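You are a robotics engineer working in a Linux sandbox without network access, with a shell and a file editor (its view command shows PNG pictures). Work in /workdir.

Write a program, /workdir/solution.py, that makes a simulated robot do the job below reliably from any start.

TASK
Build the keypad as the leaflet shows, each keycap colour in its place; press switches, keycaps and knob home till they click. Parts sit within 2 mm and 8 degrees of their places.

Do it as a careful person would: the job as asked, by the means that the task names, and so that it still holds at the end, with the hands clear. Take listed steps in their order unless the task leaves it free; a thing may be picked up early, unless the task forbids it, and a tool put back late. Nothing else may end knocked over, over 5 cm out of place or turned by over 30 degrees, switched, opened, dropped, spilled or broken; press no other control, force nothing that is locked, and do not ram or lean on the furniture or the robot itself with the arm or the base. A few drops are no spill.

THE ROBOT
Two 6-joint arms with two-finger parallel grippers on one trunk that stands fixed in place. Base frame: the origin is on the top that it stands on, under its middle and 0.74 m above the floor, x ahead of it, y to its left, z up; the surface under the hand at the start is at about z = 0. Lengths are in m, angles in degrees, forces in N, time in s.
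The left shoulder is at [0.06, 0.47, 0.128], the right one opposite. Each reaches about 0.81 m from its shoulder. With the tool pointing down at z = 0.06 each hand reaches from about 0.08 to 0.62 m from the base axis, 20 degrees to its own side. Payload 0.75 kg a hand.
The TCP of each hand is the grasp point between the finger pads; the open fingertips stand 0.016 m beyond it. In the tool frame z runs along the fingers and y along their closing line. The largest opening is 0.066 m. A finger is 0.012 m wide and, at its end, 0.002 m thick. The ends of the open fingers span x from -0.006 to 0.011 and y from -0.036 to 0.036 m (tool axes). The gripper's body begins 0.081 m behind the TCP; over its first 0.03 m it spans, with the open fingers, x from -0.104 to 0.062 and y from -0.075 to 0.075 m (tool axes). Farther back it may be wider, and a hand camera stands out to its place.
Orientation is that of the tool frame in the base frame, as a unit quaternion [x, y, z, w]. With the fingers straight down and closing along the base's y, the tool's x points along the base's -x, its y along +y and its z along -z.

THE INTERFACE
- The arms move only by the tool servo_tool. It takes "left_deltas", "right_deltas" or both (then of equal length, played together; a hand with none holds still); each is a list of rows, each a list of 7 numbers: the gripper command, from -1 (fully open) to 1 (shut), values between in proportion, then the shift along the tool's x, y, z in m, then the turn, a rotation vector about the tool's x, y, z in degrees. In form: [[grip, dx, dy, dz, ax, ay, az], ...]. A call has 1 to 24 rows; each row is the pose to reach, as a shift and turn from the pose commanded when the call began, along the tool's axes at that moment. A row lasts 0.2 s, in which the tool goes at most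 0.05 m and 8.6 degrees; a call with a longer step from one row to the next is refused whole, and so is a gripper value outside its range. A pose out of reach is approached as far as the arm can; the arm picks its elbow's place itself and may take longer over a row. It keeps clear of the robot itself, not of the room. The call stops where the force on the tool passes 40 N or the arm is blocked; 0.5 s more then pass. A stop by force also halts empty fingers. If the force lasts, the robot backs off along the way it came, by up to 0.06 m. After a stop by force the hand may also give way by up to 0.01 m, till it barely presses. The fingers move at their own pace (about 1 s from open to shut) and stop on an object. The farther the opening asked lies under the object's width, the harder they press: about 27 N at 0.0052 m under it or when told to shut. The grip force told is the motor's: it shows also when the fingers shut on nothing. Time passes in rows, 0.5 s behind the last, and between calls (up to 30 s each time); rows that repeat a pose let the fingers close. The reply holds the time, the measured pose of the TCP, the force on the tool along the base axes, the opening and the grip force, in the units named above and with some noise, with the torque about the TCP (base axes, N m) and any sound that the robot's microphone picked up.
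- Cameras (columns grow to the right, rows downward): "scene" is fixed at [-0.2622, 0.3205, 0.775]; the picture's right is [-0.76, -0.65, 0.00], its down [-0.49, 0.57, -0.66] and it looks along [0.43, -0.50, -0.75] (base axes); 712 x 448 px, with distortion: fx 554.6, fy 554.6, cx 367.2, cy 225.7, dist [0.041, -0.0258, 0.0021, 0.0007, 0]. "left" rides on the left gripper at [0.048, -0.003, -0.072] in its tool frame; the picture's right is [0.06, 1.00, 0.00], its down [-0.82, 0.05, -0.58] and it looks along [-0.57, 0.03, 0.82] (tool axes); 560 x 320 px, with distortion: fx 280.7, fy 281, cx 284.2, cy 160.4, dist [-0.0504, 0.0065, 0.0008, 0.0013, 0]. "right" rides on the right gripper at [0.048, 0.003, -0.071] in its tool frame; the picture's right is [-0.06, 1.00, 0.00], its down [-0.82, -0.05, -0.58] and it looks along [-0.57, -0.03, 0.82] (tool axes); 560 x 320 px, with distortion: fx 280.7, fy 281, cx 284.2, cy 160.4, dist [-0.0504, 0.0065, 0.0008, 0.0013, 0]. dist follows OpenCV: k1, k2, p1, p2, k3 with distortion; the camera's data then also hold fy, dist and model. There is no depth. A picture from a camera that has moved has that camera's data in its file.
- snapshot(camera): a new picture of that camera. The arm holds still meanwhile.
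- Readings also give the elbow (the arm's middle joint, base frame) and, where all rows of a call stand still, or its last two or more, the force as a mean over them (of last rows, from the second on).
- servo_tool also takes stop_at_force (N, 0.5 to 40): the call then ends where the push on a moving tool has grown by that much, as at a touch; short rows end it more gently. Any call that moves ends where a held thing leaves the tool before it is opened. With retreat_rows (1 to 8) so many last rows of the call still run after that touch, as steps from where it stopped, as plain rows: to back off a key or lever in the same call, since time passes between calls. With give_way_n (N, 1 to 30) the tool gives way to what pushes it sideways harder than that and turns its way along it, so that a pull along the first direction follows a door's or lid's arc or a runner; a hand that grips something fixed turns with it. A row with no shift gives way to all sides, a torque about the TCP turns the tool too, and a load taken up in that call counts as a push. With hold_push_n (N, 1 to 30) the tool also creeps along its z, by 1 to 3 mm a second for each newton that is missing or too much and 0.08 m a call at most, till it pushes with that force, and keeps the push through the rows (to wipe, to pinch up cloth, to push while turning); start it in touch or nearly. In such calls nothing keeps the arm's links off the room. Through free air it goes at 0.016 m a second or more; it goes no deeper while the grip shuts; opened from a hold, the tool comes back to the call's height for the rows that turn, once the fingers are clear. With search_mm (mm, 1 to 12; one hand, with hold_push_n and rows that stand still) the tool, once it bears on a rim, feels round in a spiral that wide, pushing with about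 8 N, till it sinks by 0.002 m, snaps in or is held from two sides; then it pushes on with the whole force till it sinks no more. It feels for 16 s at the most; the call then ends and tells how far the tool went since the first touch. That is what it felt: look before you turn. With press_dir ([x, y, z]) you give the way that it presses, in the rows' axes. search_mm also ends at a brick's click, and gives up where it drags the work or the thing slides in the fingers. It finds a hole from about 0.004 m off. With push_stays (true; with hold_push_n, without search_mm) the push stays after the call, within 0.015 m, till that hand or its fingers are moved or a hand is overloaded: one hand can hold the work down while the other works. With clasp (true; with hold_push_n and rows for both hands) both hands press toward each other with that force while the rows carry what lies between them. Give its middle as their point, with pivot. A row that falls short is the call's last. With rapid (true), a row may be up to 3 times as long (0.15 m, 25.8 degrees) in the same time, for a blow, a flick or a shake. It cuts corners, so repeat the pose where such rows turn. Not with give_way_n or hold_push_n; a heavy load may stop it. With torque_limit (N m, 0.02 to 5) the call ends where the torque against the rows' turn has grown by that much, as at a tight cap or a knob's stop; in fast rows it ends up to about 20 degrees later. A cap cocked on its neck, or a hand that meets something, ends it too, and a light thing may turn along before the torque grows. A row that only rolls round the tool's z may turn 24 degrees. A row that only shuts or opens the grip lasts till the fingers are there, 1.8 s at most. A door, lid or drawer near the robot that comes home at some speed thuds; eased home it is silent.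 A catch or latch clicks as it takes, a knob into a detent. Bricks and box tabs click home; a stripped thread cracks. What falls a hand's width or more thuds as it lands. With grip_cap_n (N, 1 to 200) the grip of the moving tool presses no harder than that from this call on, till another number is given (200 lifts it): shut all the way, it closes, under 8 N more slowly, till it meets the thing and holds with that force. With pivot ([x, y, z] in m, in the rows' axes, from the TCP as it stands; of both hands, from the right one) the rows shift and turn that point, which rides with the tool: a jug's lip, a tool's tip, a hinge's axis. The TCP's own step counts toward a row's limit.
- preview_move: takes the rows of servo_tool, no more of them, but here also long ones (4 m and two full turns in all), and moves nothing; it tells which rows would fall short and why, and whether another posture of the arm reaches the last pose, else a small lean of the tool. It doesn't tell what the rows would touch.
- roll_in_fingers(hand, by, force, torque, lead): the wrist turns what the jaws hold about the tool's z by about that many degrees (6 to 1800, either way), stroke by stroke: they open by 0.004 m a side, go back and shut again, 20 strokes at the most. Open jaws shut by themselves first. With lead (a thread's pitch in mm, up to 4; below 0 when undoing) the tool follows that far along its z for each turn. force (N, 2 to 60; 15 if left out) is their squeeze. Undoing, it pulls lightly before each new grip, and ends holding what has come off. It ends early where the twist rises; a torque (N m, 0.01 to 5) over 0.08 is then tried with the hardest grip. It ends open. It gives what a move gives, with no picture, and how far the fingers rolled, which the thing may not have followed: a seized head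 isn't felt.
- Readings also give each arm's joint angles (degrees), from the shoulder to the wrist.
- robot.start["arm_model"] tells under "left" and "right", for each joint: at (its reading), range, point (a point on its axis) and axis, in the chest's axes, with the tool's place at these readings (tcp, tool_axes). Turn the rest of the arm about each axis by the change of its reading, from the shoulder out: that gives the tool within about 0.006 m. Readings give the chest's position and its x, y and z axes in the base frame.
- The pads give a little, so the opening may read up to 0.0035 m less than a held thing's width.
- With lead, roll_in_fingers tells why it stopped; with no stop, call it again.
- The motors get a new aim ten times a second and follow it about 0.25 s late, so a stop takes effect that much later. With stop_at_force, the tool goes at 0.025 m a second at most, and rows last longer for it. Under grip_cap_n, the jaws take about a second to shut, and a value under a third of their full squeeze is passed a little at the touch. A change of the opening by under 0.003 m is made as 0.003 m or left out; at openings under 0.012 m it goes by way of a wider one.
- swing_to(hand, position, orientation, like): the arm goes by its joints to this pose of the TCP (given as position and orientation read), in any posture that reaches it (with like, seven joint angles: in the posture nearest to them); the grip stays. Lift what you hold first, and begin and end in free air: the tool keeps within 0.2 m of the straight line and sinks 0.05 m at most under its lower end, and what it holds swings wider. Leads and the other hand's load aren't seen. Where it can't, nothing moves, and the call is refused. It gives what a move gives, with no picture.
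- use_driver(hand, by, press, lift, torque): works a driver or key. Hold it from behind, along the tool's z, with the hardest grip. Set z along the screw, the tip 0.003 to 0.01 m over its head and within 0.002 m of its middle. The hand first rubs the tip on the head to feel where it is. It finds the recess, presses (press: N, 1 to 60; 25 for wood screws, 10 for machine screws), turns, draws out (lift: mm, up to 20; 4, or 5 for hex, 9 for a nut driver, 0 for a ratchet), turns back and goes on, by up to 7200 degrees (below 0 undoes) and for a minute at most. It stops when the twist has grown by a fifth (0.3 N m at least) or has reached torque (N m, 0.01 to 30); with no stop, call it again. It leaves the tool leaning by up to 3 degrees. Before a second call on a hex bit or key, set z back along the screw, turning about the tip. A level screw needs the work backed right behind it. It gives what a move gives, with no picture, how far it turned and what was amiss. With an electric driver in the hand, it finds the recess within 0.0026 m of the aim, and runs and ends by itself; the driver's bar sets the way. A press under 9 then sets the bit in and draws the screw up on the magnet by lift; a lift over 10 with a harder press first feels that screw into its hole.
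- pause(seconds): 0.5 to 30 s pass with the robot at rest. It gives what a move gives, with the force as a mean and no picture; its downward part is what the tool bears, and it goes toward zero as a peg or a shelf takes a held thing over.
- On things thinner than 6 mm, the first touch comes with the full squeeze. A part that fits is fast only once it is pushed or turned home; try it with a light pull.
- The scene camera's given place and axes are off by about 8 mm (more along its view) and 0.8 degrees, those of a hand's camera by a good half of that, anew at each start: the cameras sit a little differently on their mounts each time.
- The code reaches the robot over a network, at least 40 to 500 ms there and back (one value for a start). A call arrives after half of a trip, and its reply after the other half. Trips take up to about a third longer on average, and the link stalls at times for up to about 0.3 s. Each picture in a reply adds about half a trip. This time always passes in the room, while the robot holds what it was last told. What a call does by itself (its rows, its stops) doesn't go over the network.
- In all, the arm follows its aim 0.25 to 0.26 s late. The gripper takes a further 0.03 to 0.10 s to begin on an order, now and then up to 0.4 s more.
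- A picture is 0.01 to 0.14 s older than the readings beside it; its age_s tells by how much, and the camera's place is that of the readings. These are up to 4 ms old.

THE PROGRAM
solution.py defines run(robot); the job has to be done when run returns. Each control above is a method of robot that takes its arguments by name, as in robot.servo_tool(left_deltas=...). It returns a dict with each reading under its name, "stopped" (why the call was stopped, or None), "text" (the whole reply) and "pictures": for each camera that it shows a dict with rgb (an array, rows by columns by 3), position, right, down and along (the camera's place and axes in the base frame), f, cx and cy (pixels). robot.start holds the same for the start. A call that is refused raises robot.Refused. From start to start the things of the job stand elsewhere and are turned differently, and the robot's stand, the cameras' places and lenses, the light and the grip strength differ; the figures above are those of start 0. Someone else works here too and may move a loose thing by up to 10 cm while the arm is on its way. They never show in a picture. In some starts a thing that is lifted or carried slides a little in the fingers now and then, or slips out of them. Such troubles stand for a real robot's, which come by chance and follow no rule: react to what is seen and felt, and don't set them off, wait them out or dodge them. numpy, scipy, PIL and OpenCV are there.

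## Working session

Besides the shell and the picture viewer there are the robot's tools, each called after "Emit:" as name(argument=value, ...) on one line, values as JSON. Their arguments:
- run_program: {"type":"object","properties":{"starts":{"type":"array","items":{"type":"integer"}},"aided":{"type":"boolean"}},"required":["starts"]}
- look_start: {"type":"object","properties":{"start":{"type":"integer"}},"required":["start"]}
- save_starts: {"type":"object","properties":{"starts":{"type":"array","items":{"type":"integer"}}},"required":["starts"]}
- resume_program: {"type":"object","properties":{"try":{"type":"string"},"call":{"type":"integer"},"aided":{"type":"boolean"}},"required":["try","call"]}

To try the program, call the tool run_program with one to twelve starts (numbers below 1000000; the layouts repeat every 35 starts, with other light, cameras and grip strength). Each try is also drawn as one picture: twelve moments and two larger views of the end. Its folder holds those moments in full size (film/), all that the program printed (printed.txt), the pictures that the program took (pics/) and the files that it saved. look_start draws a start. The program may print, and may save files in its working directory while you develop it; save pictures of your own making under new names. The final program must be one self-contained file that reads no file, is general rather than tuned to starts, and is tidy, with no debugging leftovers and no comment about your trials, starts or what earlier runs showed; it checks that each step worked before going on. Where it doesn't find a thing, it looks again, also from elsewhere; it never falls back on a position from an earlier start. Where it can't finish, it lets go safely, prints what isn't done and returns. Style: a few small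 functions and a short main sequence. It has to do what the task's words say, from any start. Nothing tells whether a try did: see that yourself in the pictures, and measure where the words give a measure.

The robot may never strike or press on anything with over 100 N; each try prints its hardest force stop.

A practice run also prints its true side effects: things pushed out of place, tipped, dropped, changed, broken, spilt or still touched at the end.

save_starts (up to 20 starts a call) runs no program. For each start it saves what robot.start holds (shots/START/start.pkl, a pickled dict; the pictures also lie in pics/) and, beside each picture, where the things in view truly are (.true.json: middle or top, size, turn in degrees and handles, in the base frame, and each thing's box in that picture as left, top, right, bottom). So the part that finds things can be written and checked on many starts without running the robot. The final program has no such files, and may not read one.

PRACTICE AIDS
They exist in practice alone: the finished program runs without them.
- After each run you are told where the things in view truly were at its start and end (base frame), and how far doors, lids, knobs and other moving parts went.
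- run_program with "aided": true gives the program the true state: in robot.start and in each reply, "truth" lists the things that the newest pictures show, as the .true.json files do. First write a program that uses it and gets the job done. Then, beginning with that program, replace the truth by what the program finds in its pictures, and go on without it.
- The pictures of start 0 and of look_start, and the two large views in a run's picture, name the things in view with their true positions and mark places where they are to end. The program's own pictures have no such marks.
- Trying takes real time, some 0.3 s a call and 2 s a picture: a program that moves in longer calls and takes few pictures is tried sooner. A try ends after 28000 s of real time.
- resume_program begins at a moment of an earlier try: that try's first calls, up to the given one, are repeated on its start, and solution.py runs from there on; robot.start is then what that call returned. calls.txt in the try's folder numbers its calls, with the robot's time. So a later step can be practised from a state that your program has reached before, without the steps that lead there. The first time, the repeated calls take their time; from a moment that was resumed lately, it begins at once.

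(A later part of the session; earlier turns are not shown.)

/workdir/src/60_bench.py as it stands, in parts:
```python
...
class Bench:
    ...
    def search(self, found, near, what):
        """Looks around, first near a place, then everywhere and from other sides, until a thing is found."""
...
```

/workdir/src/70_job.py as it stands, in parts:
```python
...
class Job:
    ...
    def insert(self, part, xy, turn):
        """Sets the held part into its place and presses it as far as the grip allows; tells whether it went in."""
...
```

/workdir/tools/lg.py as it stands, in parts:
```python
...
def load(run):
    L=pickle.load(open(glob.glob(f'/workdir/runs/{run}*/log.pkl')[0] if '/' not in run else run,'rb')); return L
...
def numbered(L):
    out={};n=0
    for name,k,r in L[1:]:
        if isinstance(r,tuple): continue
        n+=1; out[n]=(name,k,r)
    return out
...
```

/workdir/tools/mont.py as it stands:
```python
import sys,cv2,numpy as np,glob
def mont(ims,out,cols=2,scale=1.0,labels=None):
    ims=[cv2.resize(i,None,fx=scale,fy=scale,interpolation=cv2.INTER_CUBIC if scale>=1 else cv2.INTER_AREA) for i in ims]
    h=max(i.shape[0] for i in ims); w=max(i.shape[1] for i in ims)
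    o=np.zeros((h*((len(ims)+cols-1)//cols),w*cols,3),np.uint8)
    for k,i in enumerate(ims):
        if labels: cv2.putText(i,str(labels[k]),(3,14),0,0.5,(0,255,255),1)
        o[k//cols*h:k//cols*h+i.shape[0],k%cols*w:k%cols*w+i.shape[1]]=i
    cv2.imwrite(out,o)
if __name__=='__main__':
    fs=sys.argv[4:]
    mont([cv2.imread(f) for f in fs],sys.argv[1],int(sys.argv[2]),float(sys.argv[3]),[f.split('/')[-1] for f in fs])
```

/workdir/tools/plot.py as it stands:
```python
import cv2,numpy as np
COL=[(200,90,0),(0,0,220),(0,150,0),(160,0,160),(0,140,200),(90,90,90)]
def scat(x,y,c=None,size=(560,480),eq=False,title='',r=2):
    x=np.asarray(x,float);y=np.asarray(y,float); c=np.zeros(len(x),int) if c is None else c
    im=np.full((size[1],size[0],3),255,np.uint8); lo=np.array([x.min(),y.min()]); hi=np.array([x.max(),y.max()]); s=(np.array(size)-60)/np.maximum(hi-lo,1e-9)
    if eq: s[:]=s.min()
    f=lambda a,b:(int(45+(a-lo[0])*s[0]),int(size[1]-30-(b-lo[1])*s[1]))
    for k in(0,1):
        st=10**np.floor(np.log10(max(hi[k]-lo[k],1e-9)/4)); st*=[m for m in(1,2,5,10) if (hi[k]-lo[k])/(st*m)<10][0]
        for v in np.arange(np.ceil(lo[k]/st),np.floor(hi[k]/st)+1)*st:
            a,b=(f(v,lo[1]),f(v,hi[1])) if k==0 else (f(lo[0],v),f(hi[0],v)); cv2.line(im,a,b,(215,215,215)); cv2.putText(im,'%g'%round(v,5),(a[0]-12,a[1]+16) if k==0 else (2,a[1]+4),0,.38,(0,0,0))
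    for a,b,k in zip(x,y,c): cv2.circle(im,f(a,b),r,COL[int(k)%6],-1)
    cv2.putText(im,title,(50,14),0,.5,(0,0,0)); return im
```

```bash
cd /workdir && cat src/70_job.py
```

```text
# ---------------------------------------------------------------- planning

# A grip is an arm and its tool's pose in the frame of the part.
Grip = namedtuple("Grip", "arm tool")
Choice = namedtuple("Choice", "cost turn skew")
TILTS = np.array([0, -8, 8, -15, 15, -22, 22, -29, 29, -35, 36, 43]) * DEG
SKEWS = np.array([-34, -25, -13, 13, 25, 34]) * DEG
RESTS = sorted(((x, y) for x in np.arange(0.19, 0.4, 0.04) for y in np.arange(-0.3, 0.11, 0.04)),
               key=lambda xy: np.hypot(xy[0] - 0.28, xy[1] + 0.12))


def grasp(kind, tilt):
    return tips_at((0, 0, (kind.grip + max(0, 5.5 * abs(np.sin(tilt)) - 1.5)) * MM), 0.0, tilt)


def tilt_of(tool):
    return np.arctan2(tool[0, 2], -tool[2, 2])


def opening(kind, skew=0.0):
    return (kind.width * (np.cos(skew) + abs(np.sin(skew))) + 11) * MM


class Planner:
    def __init__(self, bench):
        self.bench, self.room = bench, bench.room

    def choose(self, grip, kind, place, but=None, skews=(0.0,)):
        """The easiest turn about the vertical for holding a part at a place; a skew takes it across its corners."""
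        boxes, tilt = [box for box in self.bench.boxes(but) if distance_between(box[0], place) < 0.22], tilt_of(grip.tool)

        def pose_for(turn, skew):
            return grip.arm, place @ flat(0, 0, turn + skew) @ grip.tool, opening(kind, skew)

        choices = sorted(Choice(self.room.strain(*pose_for(turn, skew), boxes) + 2 * tilt ** 2 + max(0, tilt) + 3 * skew ** 2, turn, skew)
                         for turn in np.arange(kind.turns) * 2 * np.pi / kind.turns for skew in skews)
        possible = (choice for choice in choices[:5] if choice.cost < np.inf and self.room.allows(*pose_for(*choice[1:])))
        return next(possible, Choice(np.inf, 0.0, 0.0))

    def choose_seat(self, grip, kind, xy):
        return self.choose(grip, kind, self.bench.case.place() @ in_case(xy, min(kind.home + 3, kind.entered)))

    def takes(self, parts, grips, skews):
        """Ways to get one of these parts into a hand, by their grips: cost, part and choice."""
        ways = [[(self.choose(grip, part.kind, part.place(), part, skews), part) for part in parts] for grip in grips]
        return [min(((choice.cost + 1 / part.trust + 0.4 * (grip.arm is not self.bench.arm), part, choice) for choice, part in way),
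                    key=lambda take: take[0]) for grip, way in zip(grips, ways)]

    def rests(self, kind):
        """Free places on the table."""
        for x, y in RESTS:
            if all(np.max(np.abs(apply(inverse(place), (x, y, 0))) - size) > 0.028 for place, size in self.bench.boxes()):
                yield from (flat(x, y, yaw * DEG) for yaw in (0, 45)[:1 + (kind is not KNOB)])

    def plan(self, parts, xy, straight=True):
        """Which part to take and how, and where to rest it for another grip if it can't go straight in."""
        kind, held = parts[0].kind, self.bench.held()
        grips = [Grip(arm, grasp(kind, tilt)) for arm in self.bench.arms for tilt in TILTS]
        if held:
            takes = [(np.inf, None, None)] * len(grips) + [(0.0, held, None)]
            grips.append(Grip(held.holder, inverse(held.place())))
        else:
            takes = self.takes(parts, grips, (0.0,))
            if min(take[0] for take in takes) == np.inf and kind is not KNOB:
                takes, straight = self.takes(parts, grips, SKEWS), False
        taking = np.array([take[0] for take in takes])
        seating = np.array([self.choose_seat(grip, kind, xy).cost for grip in grips])
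        costs, best_rest, least = taking + (seating if straight else np.inf), None, taking.min() + seating.min()
        for rest in self.rests(kind):
            if costs.min() <= least + 2.5:
                break
            resting = np.array([self.choose(grip, kind, rest).cost for grip in grips])
            by_rest = taking + resting + (resting + seating)[:2 * len(TILTS)].min() + 1.5
            least += 0.1
            if by_rest.min() < costs.min():
                costs, best_rest = by_rest, rest
        if costs.min() == np.inf:
            raise Stuck("the " + parts[0].name + " or its place is out of reach")
        grip, (_, part, choice) = grips[costs.argmin()], takes[costs.argmin()]
        note("PLAN", part.name, grip.arm.side, tilt_of(grip.tool) / DEG, costs.min(), best_rest, choice and choice.skew / DEG)
        return part, grip, choice, best_rest


# ---------------------------------------------------------------- the job

HOVER = 47 * MM


class Job:
    def __init__(self, robot):
        self.bench = Bench(robot)
        self.room, self.case, self.planner = self.bench.room, self.bench.case, Planner(self.bench)
        self.last_seen = np.array([0.25, -0.15])

    def line_up(self, arm, goal, within, weights=(1, 1, 0)):
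        """Comes down to goal(0) until the fingertips land that near to it; gives how much too high they are."""
        lead = np.zeros(3)
        for attempt in range(6):
            arm.move(pose(lead) @ goal(5.5 * MM), 0.004)
            arm.move(pose(lead) @ goal(0), 0.0015)
            miss = apply(arm.tool(), TIPS) - apply(goal(0), TIPS)
            note("line", miss / MM)
            if np.linalg.norm(miss * weights) < within * (1 + 0.15 * attempt):
                break
            lead -= 0.4 * miss * weights
        return miss[2]

    def recognise(self, part):
        """What a close look says the part is; None if it is not seen."""
        shot = self.bench.look()
        fit = part.observe(shot, tries=30)
        note("confirm", fit and fit.support, fit and fit.twist[:3] / MM, fit and part_name(shot, fit.view, part.kind))
        return fit and part_name(shot, fit.view, part.kind)

    def pick(self, part, grip, choice):
        self.bench.use(grip.arm)
        arm, width = grip.arm, opening(part.kind, choice.skew)

        def goal(height):
            return raised(part.place() @ flat(0, 0, choice.turn + choice.skew) @ grip.tool, height + 0.6 * MM)

        arm.set_opening(width + 0.008)
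        self.room.travel(arm, lifted(goal(0), 0.05))
        names = [self.recognise(part)]
        arm.set_opening(width)
        if names[0]:
            arm.move(goal(0.02))
        elif self.bench.study(part, 0.15, 1):
            self.room.travel(arm, goal(0.02))
        else:
            raise Lost(part)
        if part.name not in names + [self.recognise(part)]:
            raise Lost(part)
        self.line_up(arm, goal, 1.5 * MM, (1, 1, 1))
        arm.shut()
        note("grasp", inverse(goal(-0.6 * MM)) @ arm.tool(), arm.width * 1000)
        hold = inverse(grip.tool)
        hold[[0, 2], 3] = (inverse(arm.tool()) @ part.place())[[0, 2], 3]
        part.put(hold @ flat(0, 0, -choice.skew / 2), part.TAKEN + spread(2, 0, 0, 17) * abs(choice.skew) / SKEWS[-1], arm)
        arm.move(raised(arm.tool(), 0.02))
        self.bench.look()

    def let_go(self, part):
        arm = part.holder
        arm.relax()
        place = arm.tool() @ part.place()
        arm.open_to(arm.width + 0.0095)
        part.put(levelled(place), spread(2, 0.2, 0.1, 4))
        arm.move(raised(arm.tool(), 0.028))

    def put_down(self, part, rest):
        arm = part.holder
        place = rest @ flat(0, 0, self.planner.choose(Grip(arm, inverse(part.place())), part.kind, rest).turn)
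        self.room.travel(arm, raised(place @ inverse(part.place()), 0.03))
        self.bench.look()
        arm.move(raised(place @ inverse(part.place()), 0.006))
        arm.lower((arm.tool() @ part.place())[2, 3] + 3 * MM)
        note("rest", arm.tool() @ part.place(), arm.force)
        self.let_go(part)

    def insert(self, part, xy, turn):
        """Sets the held part into its place and presses it as far as the grip allows; tells whether it went in."""
        arm, kind, clicks, aim = part.holder, part.kind, part.holder.clicks, np.zeros(2)

        def goal(height):
            place = self.case.place() @ in_case(xy, kind.mouth, turn) @ pose((*aim, 0))
            return raised(place @ inverse(part.place()), height + 2.5 * MM)

        def foot():
            self.bench.look_at_case()
            return (inverse(self.case.place() @ in_case(xy, 0, turn)) @ arm.tool() @ part.place())[:3, 3] / MM

        self.room.travel(arm, goal(HOVER - (kind.mouth + 2.5) * MM))
        foot()
        for _ in range(6):
            if self.room.margin(arm, goal(0), arm.width, berth=0) < -0.004:
                break
            arm.move(goal(5.5 * MM), 0.006)
            foot()
            arm.lower(self.line_up(arm, goal, kind.within * MM) + (kind.mouth - kind.entered + 6) * MM)
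            *miss, depth = foot()
            note("down", np.r_[miss, depth], arm.force, arm.clicks - clicks)
            if arm.clicks == clicks and (depth < kind.entered or np.hypot(*miss) < kind.within + 0.3):
                arm.press(kind.press)
                *miss, depth = foot()
                note("pressed", arm.clicks - clicks, np.r_[miss, depth])
            if arm.clicks > clicks or depth < kind.entered - 0.3 or kind is CAP and np.hypot(*miss) < 0.6:
                return True
            arm.relax()
            aim = 0.5 * aim - 0.35 * np.clip(miss, -1, 1) * MM
        arm.move(lifted(arm.tool(), CRUISE))
        return False

    def tap(self, arm, kind, xy, turn, tilt):
        """Presses a part home with the tips of the shut fingers."""
        clicks, lowest_corner = arm.clicks, np.sign(tilt + 0.1) * 2.5 * MM

        def goal(height):
            top = self.case.place() @ in_case(xy, kind.home + kind.height + 3.5, turn)
            return raised(top @ tips_at((0, 0, 0), 0.0, tilt) @ pose((-lowest_corner, 0, 0)), height)

        arm.open_to(0)
        arm.lower(self.line_up(arm, goal, 1 * MM) + 4.5 * MM)
        if arm.clicks == clicks:
            arm.press(35)
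        note("tapped", arm.clicks - clicks, inverse(goal(-2.5 * MM)) @ arm.tool())
        arm.relax()
        arm.move(raised(arm.tool(), 0.02))
        arm.open_to(opening(kind))

    def seat(self, part, xy):
        """Puts the held part in and sees to it that it is home; tells whether that worked."""
        grip, clicks = Grip(part.holder, inverse(part.place())), part.holder.clicks
        turn = self.planner.choose_seat(grip, part.kind, xy).turn
        if not self.insert(part, xy, turn):
            return False
        self.let_go(part)
        for taps in range(3):
            proud = self.bench.height_over_home(part, xy)
            if proud < (1.3 if grip.arm.clicks > clicks else 0.7 if taps else -np.inf):
                break
            self.tap(grip.arm, part.kind, xy, turn, tilt_of(grip.tool))
        self.bench.add_seated(part, xy)
        note("SEATED", part.name, grip.arm.clicks - clicks)
        return True

    def fit_part(self, name, xy):
        """One step of the leaflet: finds, takes and seats a part, and starts anew where something is not as expected."""
        bench, straight = self.bench, True

        def candidates():
            return [bench.held()] if bench.held() else [part for part in bench.parts if part.name == name]

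        for _ in range(14):
            try:
                bench.search(lambda: bench.case_known, self.case.place()[:2, 3], "the keypad case")
                bench.search(candidates, self.last_seen, "the " + name)
                if not bench.held() and bench.arm.width > 0.04:
                    bench.arm.open_to(0.03)
                part, grip, choice, rest = self.planner.plan(candidates(), xy, straight)
                if not part.holder:
                    self.last_seen = part.place()[:2, 3]
                    self.pick(part, grip, choice)
                if rest is not None:
                    self.put_down(part, rest)
                elif self.seat(part, xy):
                    return
                straight = rest is not None
            except Lost as lost:
                note("LOST", getattr(lost.thing, "name", "case"))
                bench.forget(lost.thing)
                straight = True
            except Slipped:
                note("SLIPPED", bench.held() and bench.held().name, bench.arm.tool())
                self.last_seen = bench.arm.tool()[:2, 3]
                if bench.held():
                    bench.forget(bench.held())
            except Blocked:
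                note("BLOCKED")
        raise Stuck("the " + name + " would not go in")


def run(robot):
    job, done = Job(robot), 0
    try:
        job.bench.survey()
        for name, xy in STEPS:
            job.fit_part(name, xy)
            done += 1
    except Stuck as reason:
        print("Stopped:", reason, "- not done:", ", ".join(name for name, _ in STEPS[done:]))
    job.bench.park(job.bench.arm)
```

View /workdir/start0/pics/000_scene.png

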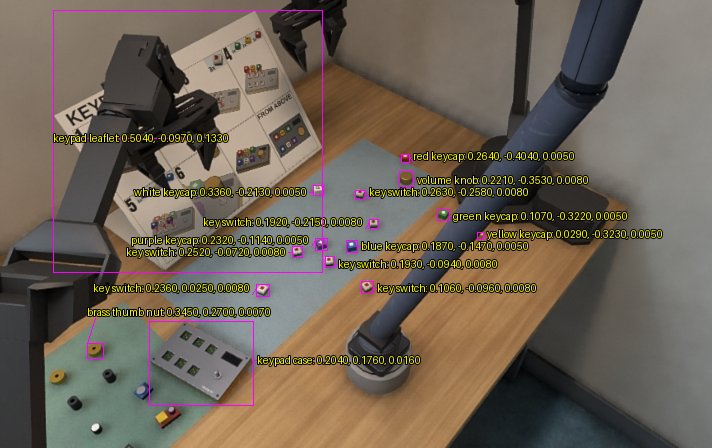

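```bash
cd /workdir && cat tools/sum.py tools/calls.py tools/pull.py tools/clk.py tools/lg.py tools/replay.py; ls runs/023_start14 | head -20
```

```text
# compact summary of runs
import sys,glob,re
for run in sys.argv[1:]:
  for d in sorted(glob.glob(f'/workdir/runs/{run}*') if '_' not in run else glob.glob(f'/workdir/runs/{run}')):
    out=[];cur=''
    for l in open(d+'/printed.txt'):
        w=l.split()
        if len(w)<3 or not w[0].isdigit():
            if l.strip('.\n '): out.append(cur); cur=''; out.append(l.strip()[:150])
            continue
        k=w[2]
        if k=='PLAN':
            m=re.search(r'PLAN (.*) (right|left) (\S+) (\S+) (\S+)',l); cur+=' <%s %s%s%d%s'%(w[0],m[1][:3],'' if m[2]=='right' else 'L',float(m[3]),'' if m[5]=='None' else '>')
        elif k=='line': cur+="'"
        elif k=='down': cur+='d'
        elif k=='pressed': cur+='p'
        elif k=='tapped': cur+='T'
        elif k=='SLID': cur+='s'
        elif k=='SEATED': cur+='=%s'%w[-1]
        elif k=='study': cur+='o' if w[3]!='None' else 'x'
        elif k=='hold' and w[3]=='None': cur+='?'
        elif k=='found': cur+='+'
        elif k.isupper(): cur+=' %s(%s@%s)'%(k,' '.join(w[3:5]),w[0])
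    print(d.split('/')[-1],' '.join(out),cur)
import sys; sys.path.insert(0,'/workdir/tools')
from lg import *
N=numbered(load(sys.argv[1]))
skip = ('time_s', 'left_', 'right_', 'chest', 'left joints', 'right joints', 'hardest press', 'stops so far')
side='right'
for a in sys.argv[2:]:
  if a=='stops': ns=[n for n in N if N[n][2].get('stopped') or 'thud' in N[n][2]['text'] or 'out of reach' in N[n][2]['text'] and N[n][0]!='preview_move']
  else: ns=range(int(a.split('-')[0]),int(a.split('-')[-1])+1)
  for n in ns:
    if n not in N: continue
    name,k,r=N[n]
    side='left' if 'left_deltas' in k or k.get('hand')=='left' or k.get('camera')=='left' else 'right'
    if name=='snapshot': print(n,'snapshot',r['text'] if r['text']!='taken' else ''); continue
    print(n,name[:5],side[0],len(k.get(side+'_deltas',[])),r.get('time_s'),r.get(side+'_position'),r.get(side+'_gripper_width'),r.get(side+'_finger_force'),r.get(side+'_wrist_force'),' | '.join(l for l in r['text'].split('\n') if l and not l.startswith(skip))[:260])
# writes a solution.py that pulls lightly on the part whose SEATED note has this call number
import sys,re; sys.path.insert(0,'/workdir/tools')
from lg import *
run,n=sys.argv[1],int(sys.argv[2]); N=numbered(load(run))
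lines=[l.split() for l in open(f'/workdir/runs/{run}/printed.txt') if l.split() and l.split()[0].isdigit()]
m=max(int(w[0]) for w in lines if w[2] in('pressed','down') and int(w[0])<n)
while N[m][0]!='servo_tool': m-=1
while N[n][0]!='servo_tool': n-=1
side='left' if 'left_deltas' in N[m][1] else 'right'
print('resume at',n,side,N[m][2][side+'_position'],N[n][2][side+'_position'],N[n][2][side+'_gripper_width'])
open('/workdir/solution.py','w').write(f'''import numpy as np
from scipy.spatial.transform import Rotation
def run(robot):
    r=robot.start; R=Rotation.from_quat(r['{side}_orientation']).as_matrix(); g=1-2*0.025/0.066
    def go(d,grip,n=6,**k):
        v=R.T@np.array(d); r=robot.servo_tool({side}_deltas=[[grip,*(v*(i+1)/n).tolist(),0,0,0] for i in range(n)]+[[grip,*v.tolist(),0,0,0]]*2,**k)
        print(r['{side}_position'],r['{side}_gripper_width'],r['{side}_finger_force'],r['{side}_wrist_force'],r['stopped'],'snap' in r['text']); return np.array(r['{side}_position'])
    goal=np.array({N[m][2][side+'_position']})+[0,0,0.0015]
    p=go([0,0,-0.025],g)
    for i in range(3): p=go(0.8*(goal-p),g)
    go([0,0,0.004],1,9,grip_cap_n=3)
    go([0,0,0.024],1,14)
''')
import sys,glob,re,numpy as np
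np.set_printoptions(suppress=True,linewidth=200,precision=2)
R={}
for run in sys.argv[1:]:
  for d in sorted(glob.glob(f'/workdir/runs/{run}*')):
    for l in open(d+'/printed.txt'):
        m=re.search(r'PLAN (.*) (right|left) (\S+)',l)
        if m: kind=m[1].split()[-1]; tilt=float(m[3])
        m=re.search(r'grasp \[(.*?)\].*\] (\S+)',l)
        if m: g=np.array(m[1].split(),float); w=float(m[2])
        m=re.search(r'pressed 1 \[(.*)\]',l)
        if m: R.setdefault(kind,[]).append([int(d.split('start')[1]),tilt,*np.array(m[1].split(),float),g[2],w])
for k,v in R.items():
    v=np.array(v); print(k,len(v),'mean',v[:,2:5].mean(0),'sd',v[:,2:5].std(0))
    if len(v)<30: print(v)
import pickle,cv2,numpy as np,sys,glob
sys.path.insert(0,'/workdir/tools')
from mont import mont
def load(run):
    L=pickle.load(open(glob.glob(f'/workdir/runs/{run}*/log.pkl')[0] if '/' not in run else run,'rb')); return L
def rgb(p): return cv2.imdecode(p['rgb'],1) if p['rgb'].ndim<3 else p['rgb']
def numbered(L):
    out={};n=0
    for name,k,r in L[1:]:
        if isinstance(r,tuple): continue
        n+=1; out[n]=(name,k,r)
    return out
def pic(N,n): return rgb(list(N[n][2]['pictures'].values())[0])[:,:,::-1].copy()
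if __name__=='__main__':
    # run cols scale crop(x0,y0,x1,y1|all) numbers...
    N=numbered(load(sys.argv[1])); c=[0,0,800,500] if sys.argv[4]=='all' else list(map(int,sys.argv[4].split(','))); ns=[]
    for a in sys.argv[5:]:
        ns+=[n for n in range(int(a.split('-')[0]),int(a.split('-')[-1])+1) if n in N and N[n][0]=='snapshot']
    mont([pic(N,n)[c[1]:c[3],c[0]:c[2]].copy() for n in ns],'/workdir/out/m.png',int(sys.argv[2]),float(sys.argv[3]),ns)
# python tools/replay.py RUN  : feeds a logged run to solution.py
import sys,os; sys.path.insert(0,'/workdir/tools')
from lg import *
class End(BaseException): pass
class Replay:
    class Refused(Exception): pass
    def __init__(s,L,strict=False): s.L=L; s.start=L[0][2]; s.i=0
    def __getattr__(s,name):
        def call(**k):
            j=s.i+1
            if j>=len(s.L): raise End()
            if s.L[j][0]!=name:
                if name=='servo_tool' and s.i and s.L[s.i][0]=='servo_tool': return dict(s.L[s.i][2],text='')
                while j<len(s.L) and s.L[j][0]!=name: j+=1
                if j>=len(s.L): raise End()
                if j>s.i+2: print('** replay out of step at',s.i,name)
            s.i=j; r=s.L[j][2]
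            if isinstance(r,tuple): raise s.Refused(r[1])
            return dict(r,pictures={n:dict(p,rgb=rgb(p)) for n,p in r.get('pictures',{}).items()})
        return call
if __name__=='__main__':
    L=load(sys.argv[1]); os.makedirs('/workdir/out/replay',exist_ok=True); os.chdir('/workdir/out/replay')
    g={'__name__':'sol'}; exec(compile(open('/workdir/solution.py').read(),'/workdir/solution.py','exec'),g)
    try: g['run'](Replay(L))
    except End: print('end of log')
calls.txt
film
film.png
log.pkl
pics
printed.txt
solution.py
```

```bash
cd /workdir && python tools/sum.py 023; grep -n -B22 -A3 'SEATED purple' runs/023_start14/printed.txt | cut -c1-170
```

```text
023_start0  oooo+++++++++++++++ <42 swiL0ooooo''dp=1 <85 swiL0'''''dp''T'T=1 <146 swiL-8''''''dp=1 <179 swi0>'' <198 swiL-8'''''''dp'T=0 <249 swi0>' <266 swiL-8''''''''sdp''''T=1 <322 swi-15>' <339 swiL-8''''''sd'd'd'''dp'd'dp <417 swiL-9> <425 swiL-15'''''dp'T=1 <468 redL0x LOST(red keycap@472) <472 red0>' <489 redL-15'''''sdp''T'T'T=1+++ <600 yel-35>' <618 yelL-8'''''dp=1 <657 gre-22>' <675 greL-8'''''sd'dp=1 <716 bluL0x LOST(blue keycap@720) <720 bluL-22'''dp=1 <748 whiL0x LOST(white keycap@752) <752 whiL0o LOST(white keycap@758) <758 whi0>' <775 whiL-8''''''dp=1 <810 purL-15'''dp''T=1 <854 kno-29''''d'''''sd''d'dsp'T=1
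023_start12  oooo+++++++++++++ <45 swi0x LOST(switch@49) <49 swi0''''d=1 <74 swi0''d'''dp''T=1 <121 swi-22'''dp=1 <149 swi-15''''d''''dp'T=1 <200 swi29''''dp=1+++ <239 swi0''dp=1 <263 red0''dp=1 <287 yel0''''''dp=1 <321 gre0''dp=1 <346 blu0'''dp=1 <372 whi-8'''''dp=1 <402 pur0''dp=1 <426 kno0'''dp=1
023_start13  oooo++++++++++++++ <43 swi0'''dp=1 <71 swi0'''''''''d=1 <106 swi-8''dps''d'dp'''dp''dp''dp <189 swi-10> <198 swi0''d=1 <219 swi-8'''dp''''dp'''sd'dp'dp''dp <308 swi-4> <317 swi-8''dp''''dp'dp'dp'dp'd <396 swi-6> <405 swi-8''dp'T'T'T=0 <460 swi-29''''sdp'T''T'T=1 <522 swi-35'''''dp'dp'dp''''''d'dp''''dp <615 swi-32> <624 swi0''''d''''''dp'''''d'dp'T=0 <708 red0''''dp=1 <739 yel0''''dp=1 <768 gre0''''dp=1 <797 blu-15'''sds?p LOST(blue keycap@828) STUCK(the blue@900) <901 whi-8'''''dp=1 <932 pur0''''dp=1 <960 kno0o LOST(knob@966)+ <969 kno0x LOST(knob@973)+ <976 kno0'''''''''''sd <1013 kno23> <1020 kno0'''''sds?p LOST(knob@1056) STUCK(the knob@1126)
023_start14  oooo++++++++++++++++ <43 swi0''d'''''dp=1 <83 swi0''''''''dp=1 <120 swi0'''dp=1 <147 swiL-8ooooo'''''dp=1 <197 swi-29'''dp'T''T=1 <256 swiL-29>' <274 swi0'''''''d'dp=1 <317 red0'''''dp=1 <348 yel0''dp=1 <373 gre0'''''''sd'dp=1 <414 blu0''dp=1 <439 whi0''dp=1 <463 pur-22''sdp'T=0 <507 kno-8'''sdp'T'T'T=1
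023_start5  oooo+++++++++++++++ <43 swi0'''d=1 <66 swi0'''d''''dp=1 <105 swi0''''dp=1 <133 swi0x LOST(switch@137) <137 swi-8'''''dp=1 <168 swi-15''''dp'T=1+ <219 swi0''''''dp'T'T=0 <286 red-22''dp=1 <311 yel0''dp=1 <336 gre0''dp=1 <361 blu0''dp=1 <385 whi0'''d'dp=1 <419 pur0''dp=1 <444 kno0'''''s?ds'sds?p'''T=1
023_start6  oooo+++++++++++++ <43 swi-15'''''dp'T=1 <89 swi-8'''sdp''''d'''dp'T''T=1 <178 swi-8''''dp=1 <209 swi-22' <222 swi-21> <230 swi-22' <243 swi-21> <251 swi-22'''''''''''sd <289 swi-11> <297 swi-22' <310 swi-21> <318 swi-22'''''''dsp <353 swi-7> <361 swi-22'''''dp'T=1 <404 swiL-15ooxoo'''dp'T=1 <463 swiL-15''''''dp'''T=1 <513 red-15''sdp=1 <540 yel-8'''dp=1 <572 gre-8''dp=1 <602 blu-35''dp=1 <627 whi-29''''dp=1 <658 pur-22''dsp=1 <689 kno-8''''dp'T=1
023_start8  oooo++++++++++++++ <43 swi0'''d'''dp=1 <81 swi0'''dp=1 <109 swi0'''d=1 <132 swi0''dp=1 <156 swi0'''dp'T=1 <192 swi0'''''dp=1 <223 red0''dp=1 <248 yel0''dp=1 <273 gre0''dp=1 <299 bluL0>ooooox LOST(blue keycap@322)++ <347 bluL-8>x LOST(blue keycap@352)+ <377 bluL-8>x LOST(blue keycap@382)+ <407 bluL-8>x LOST(blue keycap@412)+ STUCK(the blue@466) <467 whi0''dp=1 <494 pur-15''dp=1 <518 kno0'''sdsp'T=1
023_start9  oooo++++++++++++++ <43 swi-8x LOST(switch@47) <47 swi-8''''dp'T=1 <85 swi0'''dp'T=1 <121 swi0'''d=1 <144 swi-22''dp'''dp'''dp'dp'''dp'dp <234 swi-19> <241 swi0''d=1 <262 swi43''''dp''T=1++ <315 swi0''dp=1 <340 red-8''dp=1 <364 yel0'''''dp=1 <395 gre0'''d=1 <418 blu0''dp=1 <445 whi-8'''dp=1 <472 pur0''dp=1 <497 kno0'''s?dp'T=1
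356- 480  747.2 down [-0.66  0.45 28.5 ] [ 0.7 -0.2 12.2] 0
357- 481  749.3   push 5 [ 1.4  1.6 17.3] None
358- 482  750.8   push 10 [-2.6  0.1 11.7] None
359- 483  752.3   push 15 [-0.6  8.4 18.3] None
360- 484  753.8   push 20 [-0.5 13.2 15.5] None
361- 485  755.2   push 25 [ 1.2 17.1 18.8] None
362- 486  756.7   push 30 [ 2.5 18.  23.5] None
363- 488  758.4 hold 0.98 [0.17 0.02 1.97] rpy [-0.02  7.24  0.34] 16.40
364- 488  758.4 case 0.92 252 [ 0.44  0.36 -0.1 ]
365- 488  758.4 pressed 0 [-0.07  0.04 26.72]
366- 492  762.6 case 0.77 312 [-0.02 -0.29  0.01]
367- 492  762.6 gap 0.93 [-0.06 -0.08 -0.84  1.13 -0.02 -0.97]
368- 495  769.0 line [ 0.46 -0.09 -0.12]
369- 497  773.0   push 5 [ 0.  -2.3 12.8] None
370- 498  774.5   push 10 [ 1.3  5.1 15.4] None
371- 499  776.0   push 15 [ 3.5  7.5 19.9] None
372- 500  777.4   push 20 [ 2.3  5.6 20.1] None
373- 501  778.9   push 25 [ 0.9 10.1 24.1] None
374- 502  780.4   push 30 [ 3.3 14.7 28.5] None
375- 503  782.1 tapped 0 [-0.88  0.66 -1.31] rpy [-0.73 -0.29 -1.82]
376- 507  785.7 case 0.79 296 [ 0.19 -0.06  0.07]
377- 507  785.7 gap 0.92 [ 0.11 -0.02 -0.4   0.74  0.26  0.26]
378: 507  785.7 SEATED purple keycap 0
379- 507  785.7 PLAN knob right -8.00 0.76 None 0.00
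380- 510  793.0 confirm 0.77 [-1.15  0.1   0.24] knob
381- 512  795.5 confirm 0.81 [0.06 0.06 0.4 ] knob
```

```bash
cd /workdir && cat tools/stiff.py | head -50; python - <<'E'
import sys; sys.path.insert(0,'tools')
from lg import *
N=numbered(load('023_start14'))
n=max(k for k in N if N[k][0]=='servo_tool')
print(N[n][2]['text']); print([k for k in N[n][2]])
for k in N:
    if 'snap' in N[k][2]['text']: print(k,N[k][0],[l for l in N[k][2]['text'].split('\n') if 'heard' in l or 'hardest' in l], len(N[k][1].get('right_deltas',[])))
E
```

```text
import sys; sys.path.insert(0,'/workdir/tools')
from lg import *
from plot import scat
exec(''.join(open(f).read() for f in sorted(glob.glob('/workdir/src/*.py'))))
np.set_printoptions(suppress=True, linewidth=200, precision=2)
sh=np.array([.06,-.47,.128])
for run in sys.argv[1:]:
    L=load(run); cmd=None; D=[]
    for name,k,r in L[1:]:
        if isinstance(r,tuple): continue
        if name=='swing_to' and k['hand']=='right': cmd=pose(k['position'],Rotation.from_quat(k['orientation']).as_matrix())
        elif name=='servo_tool' and 'right_deltas' in k and cmd is not None:
            row=np.array(k['right_deltas'][-1]); cmd=cmd@from_twist(np.r_[row[1:4],np.radians(row[4:])])
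            if r['stopped']: cmd=None; continue
            T=pose(r['right_position'],Rotation.from_quat(r['right_orientation']).as_matrix()); q=fused_joints(sh,np.radians(np.delete(r['right_joint angles'],2)),T)
            Ji=-np.linalg.inv(jacobian(sh,q)).T; Ji=np.r_[T[:3,:3]@Ji[:3],T[:3,:3]@Ji[3:]]
            a,b,c=np.sin(q[1]+.2),np.sin(q[1]+q[2]),np.sin(q[1]+q[2]+q[4])
            A=np.c_[Ji*(backward(sh,cmd)-q)/DEG,Ji[:,1]*a,Ji[:,1]*b,Ji[:,2]*b,Ji[:,4]*c]
            D.append((A,np.r_[r['right_wrist_force'],r['right_torque']]))
    A=np.array([d[0] for d in D]); y=np.array([d[1] for d in D]); print(run,len(D))
    for sl in (slice(0,3),slice(3,6)):
        AA=A[:,sl].reshape(-1,A.shape[2]); yy=y[:,sl].ravel(); c=np.linalg.lstsq(AA,yy,rcond=None)[0]
        print(c,'resid',(AA@c-yy).reshape(-1,3).std(0),'signal',y[:,sl].std(0))
time_s: 895.0
left_position: [0.3342, 0.4376, 0.2043]
left_orientation: [-0.003, 1.0, 0.005, 0.028]
left_wrist_force: [0.0, 0.2, 0.0]
left_mean force: [0.24, 0.02, 0.24]
left_torque: [-0.01, 0.02, 0.01]
left_gripper_width: 0.025
left_finger_force: 0.2
left_joint angles: [7.4, -17.5, 0.0, 112.8, -1.0, 81.6, 8.0]
left_elbow: [0.0271, 0.4739, 0.4321]
right_position: [0.3351, -0.4398, 0.2006]
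right_orientation: [-0.007, 1.0, -0.007, 0.012]
right_wrist_force: [11.6, 2.4, 2.5]
right_mean force: [12.08, 2.52, 3.25]
right_torque: [0.09, -0.32, -0.05]
right_gripper_width: 0.0371
right_finger_force: 0.1
right_joint angles: [6.9, -16.0, 0.0, 112.3, -0.9, 82.5, 6.2]
right_elbow: [0.035, -0.4729, 0.4329]
right joints allow a turn about the tool's z of: [160.0, -180.0]
chest position: [-0.0, -0.0, 0.128]
chest axes: [[1.0, 0.0, 0.0], [0.0, 1.0, 0.0], [0.0, 0.0, 1.0]]
['stopped', 'text', 'time_s', 'left_position', 'left_orientation', 'left_wrist_force', 'left_mean force', 'left_torque', 'left_gripper_width', 'left_finger_force', 'left_joint angles', 'left_elbow', 'right_position', 'right_orientation', 'right_wrist_force', 'right_mean force', 'right_torque', 'right_gripper_width', 'right_finger_force', 'right_joint angles', 'right_elbow', "right joints allow a turn about the tool's z of", 'chest position', 'chest axes', 'pictures']
77 servo_tool ['heard: snap'] 4
114 servo_tool ['heard: snap'] 4
141 servo_tool ['heard: snap'] 4
191 servo_tool ['heard: snap'] 0
233 servo_tool ['heard: snap'] 4
311 servo_tool ['heard: snap'] 4
342 servo_tool ['heard: snap'] 4
367 servo_tool ['heard: snap'] 4
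408 servo_tool ['heard: snap'] 4
432 servo_tool ['heard: snap'] 4
457 servo_tool ['heard: snap'] 4
530 servo_tool ['heard: snap'] 3
```

```bash
cd /workdir && cat tools/plans.py tools/mock.py | head -120; grep -l hold_push runs/*/solution.py
```

```text
# feasibility of every part and seat in every layout, from the truth
import sys,pickle,json,time; sys.path.insert(0,'/workdir/tools')
from lg import *
exec(''.join(open(f).read() for f in sorted(glob.glob('/workdir/src/*.py'))))
def note(*a): pass
class RB: pass
ASK=[0]
def can(s,tool): ASK[0]+=1; return job.room.margin(s,tool,.028,berth=.014)>0 
Arm.can_reach=can
def things(s):
    out={}
    for f in glob.glob(f'/workdir/shots/{s}/pics/*.true.json'):
        for t in json.load(open(f))['things']: out[(t['name'],tuple(t['centre']))]=t
    return list(out.values())
KIND=lambda n: SWITCH if n=='switch' else KNOB if n=='knob' else CAP
for st in map(int,sys.argv[1:]):
    r=RB(); r.start=pickle.load(open(f'/workdir/shots/{st}/start.pkl','rb')); job=Job(r); b=job.bench; T=things(st); b.room.leaflets[0]=(flat(.6,0,0),.2); t0=time.time(); ASK[0]=0
    if st in (1,22,24,29,30,12,14): b.room.wall=-.65
    for t in T:
        P=flat(*t['centre'][:2],t['yaw']*DEG)
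        if t['name']=='keypad case': b.case.put(P,np.zeros(6))
        if t['name']=='keypad leaflet': b.room.leaflets[0]=(P@flat(0,0,np.pi/2)@pose((-.0965,0,0)),.214)
        for name,_ in STEPS[5:]:
            if name in t['name']: b.parts.append(Part(b.estimate,name,KIND(name),P,3))
    out=[]
    for name,xy in STEPS:
        for k in range(3):
            c=[p for p in b.parts if p.name==name]
            if not c: out.append('?'); b.seated.append((Part(b.estimate,name,KIND(name),np.eye(4),3),xy)); break
            try: p,g,ch,rest=job.planner.plan(c,xy)
            except Stuck: out.append('STUCK(%s)'%name); b.seated.append((c[0],xy)); break
            b.arm=g.arm; out.append('%s%d%s%s'%(g.arm.side[0].upper().replace('R',''),round(tilt_of(g.tool)/DEG),'k%d'%round(ch.skew/DEG) if ch.skew else '','>' if rest is not None else ''))
            if rest is None: b.parts.remove(p); b.seated.append((p,xy)); break
            p.put(rest,np.zeros(6))
    print(st,' '.join(out),'%.0fs'%(time.time()-t0),ASK[0],flush=True)
# smoke test: ideal arm, vision always agrees
import sys,os,pickle,json,glob,numpy as np; sys.path.insert(0,'/workdir/tools')
st=int(sys.argv[1]); start=pickle.load(open(f'/workdir/shots/{st}/start.pkl','rb'))
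T=json.load(open(glob.glob(f'/workdir/shots/{st}/pics/*scene.true.json')[0]))['things']
os.chdir('/workdir/out/replay'); g={'__name__':'sol'}; exec(compile(open('/workdir/solution.py').read(),'/workdir/solution.py','exec'),g); globals().update(g)
class R:
    class Refused(Exception): pass
    def __init__(s):
        s.start=start; s.t=0; s.T={k:pose(start[k+'_position'],Rotation.from_quat(start[k+'_orientation']).as_matrix()) for k in('left','right')}; s.w={'left':.066,'right':.066}
        s.M={k:inverse(s.T[k])@camera_pose(start['pictures'][k]) for k in s.T}
    def rep(s,text=''):
        r={'time_s':s.t,'text':text,'stopped':None,'pictures':{},'truth':T}
        for k,t in s.T.items():
            q=backward(np.array([.06,.47 if k=='left' else -.47,.128]),t)
            r.update({k+'_position':t[:3,3],k+'_orientation':Rotation.from_matrix(t[:3,:3]).as_quat(),k+'_joint angles':np.insert(np.degrees(q),2,0),k+'_gripper_width':max(s.w[k],.0155),k+'_wrist_force':[0,0,0],k+'_finger_force':0})
        return r
    def servo_tool(s,**k):
        for side in s.T:
            if side+'_deltas' in k:
                rows=np.array(k[side+'_deltas']); assert 1<=len(rows)<=24; P=[np.eye(4)]+[from_twist(np.r_[r[1:4],np.radians(r[4:])]) for r in rows]
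                for a,b in zip(P,P[1:]): d=to_twist(inverse(a)@b); assert np.linalg.norm(d[:3])<=.05 and np.linalg.norm(d[3:])<=8.6*DEG,d
                s.T[side]=s.T[side]@P[-1]; s.w[side]=(1-rows[-1,0])*.033; s.t+=.2*len(rows)+.7
        return s.rep('heard: snap' if np.random.rand()<.2 else '')
    def swing_to(s,hand,position,orientation,**k): s.T[hand]=pose(position,Rotation.from_quat(orientation).as_matrix()); s.t+=2; return s.rep()
    def snapshot(s,camera):
        r=s.rep(); p=dict(start['pictures'][camera]); s.t+=.3
        if camera in s.T: c=s.T[camera]@s.M[camera]; p.update(position=c[:3,3],right=c[:3,0],down=c[:3,1],along=c[:3,2])
        r['pictures']={camera:p}; return r
class F: support=1.;matched=99;twist=np.zeros(6)
def obs(s,shot,*a,**k): s.expected_in(shot); return F
g['Thing'].observe=obs
g['run'](R())
runs/011_start10/solution.py
runs/011_start11/solution.py
runs/011_start26/solution.py
runs/011_start34/solution.py
```

```bash
cd /workdir && python - <<'E'
import re,glob,numpy as np
np.set_printoptions(suppress=True,linewidth=200,precision=2)
for run in ('020','023'):
  S=[];P={}
  for d in sorted(glob.glob(f'runs/{run}*')):
    last=None;pushes=[]
    for l in open(d+'/printed.txt'):
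        m=re.search(r'PLAN (.*) (right|left) (\S+)',l)
        if m: kind=m[1].split()[-1]
        m=re.search(r'line \[(.*)\]',l)
        if m: last=np.array(m[1].split(),float)
        m=re.search(r'grasp \[(.*?)\].*\] (\S+)',l)
        if m: g=np.array(m[1].split(),float); S.append([last[2],g[2]])
        m=re.search(r'down \[(.*?)\] \[(.*?)\] (\d)',l)
        if m: pushes=[(0,np.array(m[2].split(),float))]
        if m and m[3]=='1': P.setdefault(kind+' lower',[]).append([0,*pushes[0][1],0,0])
        m=re.search(r'push (\d+) \[(.*?)\]',l)
        if m: pushes.append((int(m[1]),np.array(m[2].split(),float)))
        m=re.search(r'(pressed|tapped) (\d)',l)
        if m:
            if m[2]=='1' and len(pushes)>1: P.setdefault(kind+' '+m[1],[]).append([pushes[-1][0],*pushes[-1][1],pushes[-2][1][2],np.hypot(*pushes[-2][1][:2])])
            pushes=[]
  S=np.array(S); print(run,'sink',np.percentile(S[:,0]+0.6+S[:,1],[5,25,50,75,95,100]),'grasp z',np.percentile(S[:,1],[0,5,25,50,75,95,100]))
  for k,v in sorted(P.items()):
    v=np.array(v); print(k,len(v),'level',np.percentile(v[:,0],[0,25,50,75,100]),'z before',np.percentile(v[:,4],[0,25,50,75,100]),'z at',np.percentile(v[:,3],[0,25,50,75,100]),'lat',np.percentile(v[:,5],[50,90]))
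E
```

```text
020 sink [0.09 0.3  0.5  0.74 1.31 2.04] grasp z [-1.74 -1.05 -0.29  0.01  0.44  1.15  2.33]
keycap pressed 18 level [ 5. 10. 10. 10. 15.] z before [11.5  12.75 15.1  16.77 19.4 ] z at [11.   14.62 18.   20.38 21.7 ] lat [ 3.48 12.96]
knob pressed 3 level [10.  10.  10.  12.5 15. ] z before [ 8.7   9.55 10.4  11.3  12.2 ] z at [15.2  15.8  16.4  17.15 17.9 ] lat [ 3.83 13.95]
switch lower 3 level [0. 0. 0. 0. 0.] z before [0. 0. 0. 0. 0.] z at [11.9  14.25 16.6  17.1  17.6 ] lat [0. 0.]
switch pressed 20 level [ 5.    5.    5.    6.25 15.  ] z before [ 4.8   8.93 10.9  15.93 21.  ] z at [ 5.3 10.1 12.  15.2 18.6] lat [3.81 8.28]
023 sink [-0.13  0.65  1.25  1.82  2.67  3.69] grasp z [-3.16 -1.04  0.17  0.73  1.35  2.39  3.59]
keycap lower 1 level [0. 0. 0. 0. 0.] z before [0. 0. 0. 0. 0.] z at [13.1 13.1 13.1 13.1 13.1] lat [0. 0.]
keycap pressed 44 level [ 5.  5. 10. 10. 30.] z before [ 5.3  12.6  15.45 17.4  23.3 ] z at [ 9.5  15.57 17.65 19.82 21.9 ] lat [2.84 7.98]
knob pressed 2 level [15.   18.75 22.5  26.25 30.  ] z before [13.5 15.4 17.3 19.2 21.1] z at [17.3  18.27 19.25 20.23 21.2 ] lat [5.67 6.28]
knob tapped 3 level [10.  10.  10.  12.5 15. ] z before [ 9.4 12.  14.6 15.5 16.4] z at [15.1 15.5 15.9 18.5 21.1] lat [3.   7.45]
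switch lower 7 level [0. 0. 0. 0. 0.] z before [0. 0. 0. 0. 0.] z at [ 9.1  10.2  12.4  16.35 18.4 ] lat [0. 0.]
switch pressed 19 level [ 5.  5.  5. 10. 15.] z before [ 7.2   9.65 11.6  12.75 23.1 ] z at [ 8.2  12.1  14.2  15.95 21.4 ] lat [2.38 4.59]
switch tapped 4 level [10.   17.5  20.   21.25 25.  ] z before [ 1.7   7.78 14.95 20.78 22.8 ] z at [ 7.5  10.12 13.25 17.52 23.6 ] lat [ 9.11 18.22]
```

```bash
cd /workdir && awk '$1>=106 && $1<=190' runs/023_start13/printed.txt | grep -v 'push\|case' | cut -c1-130 | head -48; echo; awk '$1>=144 && $1<=200' runs/023_start9/printed.txt | grep -v 'push\|case\|line' | cut -c1-130 | head -24
```

```text
 106  200.3 gap 0.92 [ 0.26  0.03  0.38  0.02 -0.48  0.37]
 106  200.3 SEATED switch 1
 106  200.3 PLAN switch right -8.00 0.83 None 0.00
 108  206.3 confirm 0.86 [ 0.78 -2.15 -0.18] switch
 110  208.6 confirm 0.85 [0.11 0.11 0.8 ] switch
 112  213.5 line [ 0.46 -0.04 -0.34]
 113  215.6 grasp [-2.52 -0.2   2.55] rpy [ 0.12 -0.46  0.17] 15.40
 115  217.2 hold 0.92 [ 1.03 -0.03  0.97] rpy [ 0.01  0.87 -0.11] 15.40
 117  223.2 hold 0.87 [ 1.05 -0.04  1.37] rpy [-0.01  0.96 -0.08] 15.40
 119  226.1 hold 0.86 [ 1.02 -0.04  1.54] rpy [-0.02  0.99 -0.17] 15.40
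 121  230.0 line [0.22 0.39 0.37]
 123  232.6 hold 0.68 [1.01 0.   1.85] rpy [-0.04  1.3  -0.28] 15.20
 123  232.6 down [-0.17  0.49 16.87] [-0.5 -3.7 35.8] 0
 126  236.1 hold 0.76 [0.96 0.08 2.11] rpy [-0.06  1.61 -0.41] 14.50
 126  236.1 pressed 0 [-0.21  0.4  17.52]
 129  239.4 SLID 0.89 [ 1.06 -0.79 -0.34] rpy [ 0.12 -4.14  0.14]
 129  239.4 hold 0.89 [ 1.06 -0.79 -0.34] rpy [ 0.12 -4.14  0.14] 15.00
 131  243.7 line [ 0.46 -0.63  0.42]
 133  247.7 line [-0.55 -0.14  0.13]
 135  250.3 hold 0.84 [ 1.43 -0.8  -0.46] rpy [ 0.05 -4.31  0.11] 15.20
 135  250.3 down [ 0.19  0.91 17.41] [-1.4 -5.3 30.2] 0
 138  253.8 hold 0.88 [ 1.51 -0.82 -0.54] rpy [-0.05 -4.2   0.01] 15.00
 140  258.1 line [0.27 0.04 0.78]
 142  260.4 hold 0.86 [ 1.59 -0.86 -0.6 ] rpy [-0.23 -4.26 -0.05] 15.00
 142  260.4 down [ 0.4   0.31 17.51] [-0.4 -2.6  3.3] 0
 147  266.6 hold 0.84 [ 1.6  -0.87 -0.65] rpy [-0.29 -4.18 -0.17] 14.50
 147  266.6 pressed 0 [ 0.68  0.59 17.38]
 150  269.9 hold 0.88 [ 1.63 -0.88 -0.75] rpy [-0.37 -4.15 -0.21] 15.00
 152  274.1 line [-0.36  0.62 -0.1 ]
 154  278.0 line [1.57 0.68 1.68]
 156  281.9 line [-0.26  0.1   0.27]
 158  284.5 hold 0.87 [ 1.66 -0.88 -0.68] rpy [-0.42 -4.24 -0.2 ] 15.00
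 158  284.5 down [ 0.32  0.33 17.02] [-0.7 -3.2 35.5] 0
 161  287.7 hold 0.84 [ 1.69 -0.85 -0.63] rpy [-0.39 -4.31 -0.22] 14.50
 161  287.7 pressed 0 [ 0.34  0.56 17.32]
 164  291.5 hold 0.88 [ 1.64 -0.86 -0.57] rpy [-0.44 -4.23 -0.23] 15.00
 166  295.8 line [ 0.42 -0.7  -0.73]
 168  299.6 line [ 0.2  -0.48 -0.56]
 170  302.2 hold 0.85 [ 1.66 -0.84 -0.52] rpy [-0.43 -4.34 -0.26] 14.70
 170  302.2 down [ 0.28  0.06 17.25] [ 0.6 -3.2 31. ] 0
 173  305.5 hold 0.87 [ 1.61 -0.84 -0.49] rpy [-0.44 -4.26 -0.3 ] 14.50
 173  305.5 pressed 0 [ 0.87  0.25 17.83]
 176  308.8 hold 0.88 [ 1.61 -0.85 -0.48] rpy [-0.49 -4.23 -0.33] 15.00
 178  312.9 line [-0.61  0.62 -0.88]
 180  316.6 line [-0.56  0.17  1.  ]
 182  319.1 hold 0.86 [ 1.76 -0.81 -0.44] rpy [-0.51 -4.1  -0.35] 15.20
 182  319.1 down [-0.2   0.26 17.53] [-0.1 -2.4  2.6] 0
 187  325.2 hold 0.86 [ 1.83 -0.8  -0.52] rpy [-0.56 -3.99 -0.36] 14.50

 144  220.3 gap 0.85 [ 0.22  0.04  0.26 -0.17 -0.46  0.88]
 144  220.3 SEATED switch 1
 144  220.3 PLAN switch right -22.00 2.42 None 0.00
 147  228.6 confirm 0.89 [-2.77 -1.1   0.84] switch
 149  230.4 confirm 0.96 [ 0.12 -0.08  0.46] switch
 152  235.4 grasp [-1.58 -0.19  2.41] rpy [ 0.26 -0.29 -0.09] 15.20
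 154  236.8 hold 0.99 [0.98 0.   0.29] rpy [ 0.    0.15 -0.04] 15.20
 157  245.1 hold 0.89 [ 1.01 -0.01  0.13] rpy [0.01 0.42 0.07] 15.20
 159  247.3 hold 0.94 [ 0.99 -0.01  0.29] rpy [0.01 0.7  0.11] 15.20
 163  253.1 hold 0.94 [ 1.   -0.02  0.27] rpy [0.02 0.84 0.04] 15.20
 163  253.1 down [-0.07 -0.3  15.66] [ 1.7  1.4 21.4] 0
 167  256.6 hold 0.96 [ 1.   -0.03  0.34] rpy [ 0.02  0.97 -0.04] 14.40
 167  256.6 pressed 0 [ 0.01 -0.29 15.71]
 170  259.6 hold 0.95 [ 0.98 -0.03  0.33] rpy [ 0.03  1.1  -0.07] 15.20
 178  271.4 hold 0.97 [ 0.96 -0.03  0.38] rpy [ 0.03  1.18 -0.09] 15.20
 178  271.4 down [ 0.07 -0.32 15.74] [ 2.2  0.4 20.4] 0
 181  273.8 hold 0.96 [ 0.94 -0.03  0.39] rpy [ 0.04  1.31 -0.15] 14.40
 181  273.8 pressed 0 [ 0.1  -0.29 15.86]
 184  276.7 hold 0.95 [ 0.94 -0.03  0.44] rpy [ 0.04  1.41 -0.18] 15.20
 192  288.5 hold 0.95 [ 0.92 -0.03  0.46] rpy [ 0.04  1.54 -0.22] 15.20
 192  288.5 down [ 0.07 -0.63 15.88] [ 1.2  2.2 22. ] 0
 196  292.3 hold 0.93 [ 0.89 -0.02  0.48] rpy [ 0.05  1.61 -0.24] 14.40
 196  292.3 pressed 0 [-0.02 -0.29 16.09]
 199  294.6 hold 0.95 [ 0.87 -0.02  0.5 ] rpy [ 0.05  1.68 -0.25] 15.20
```

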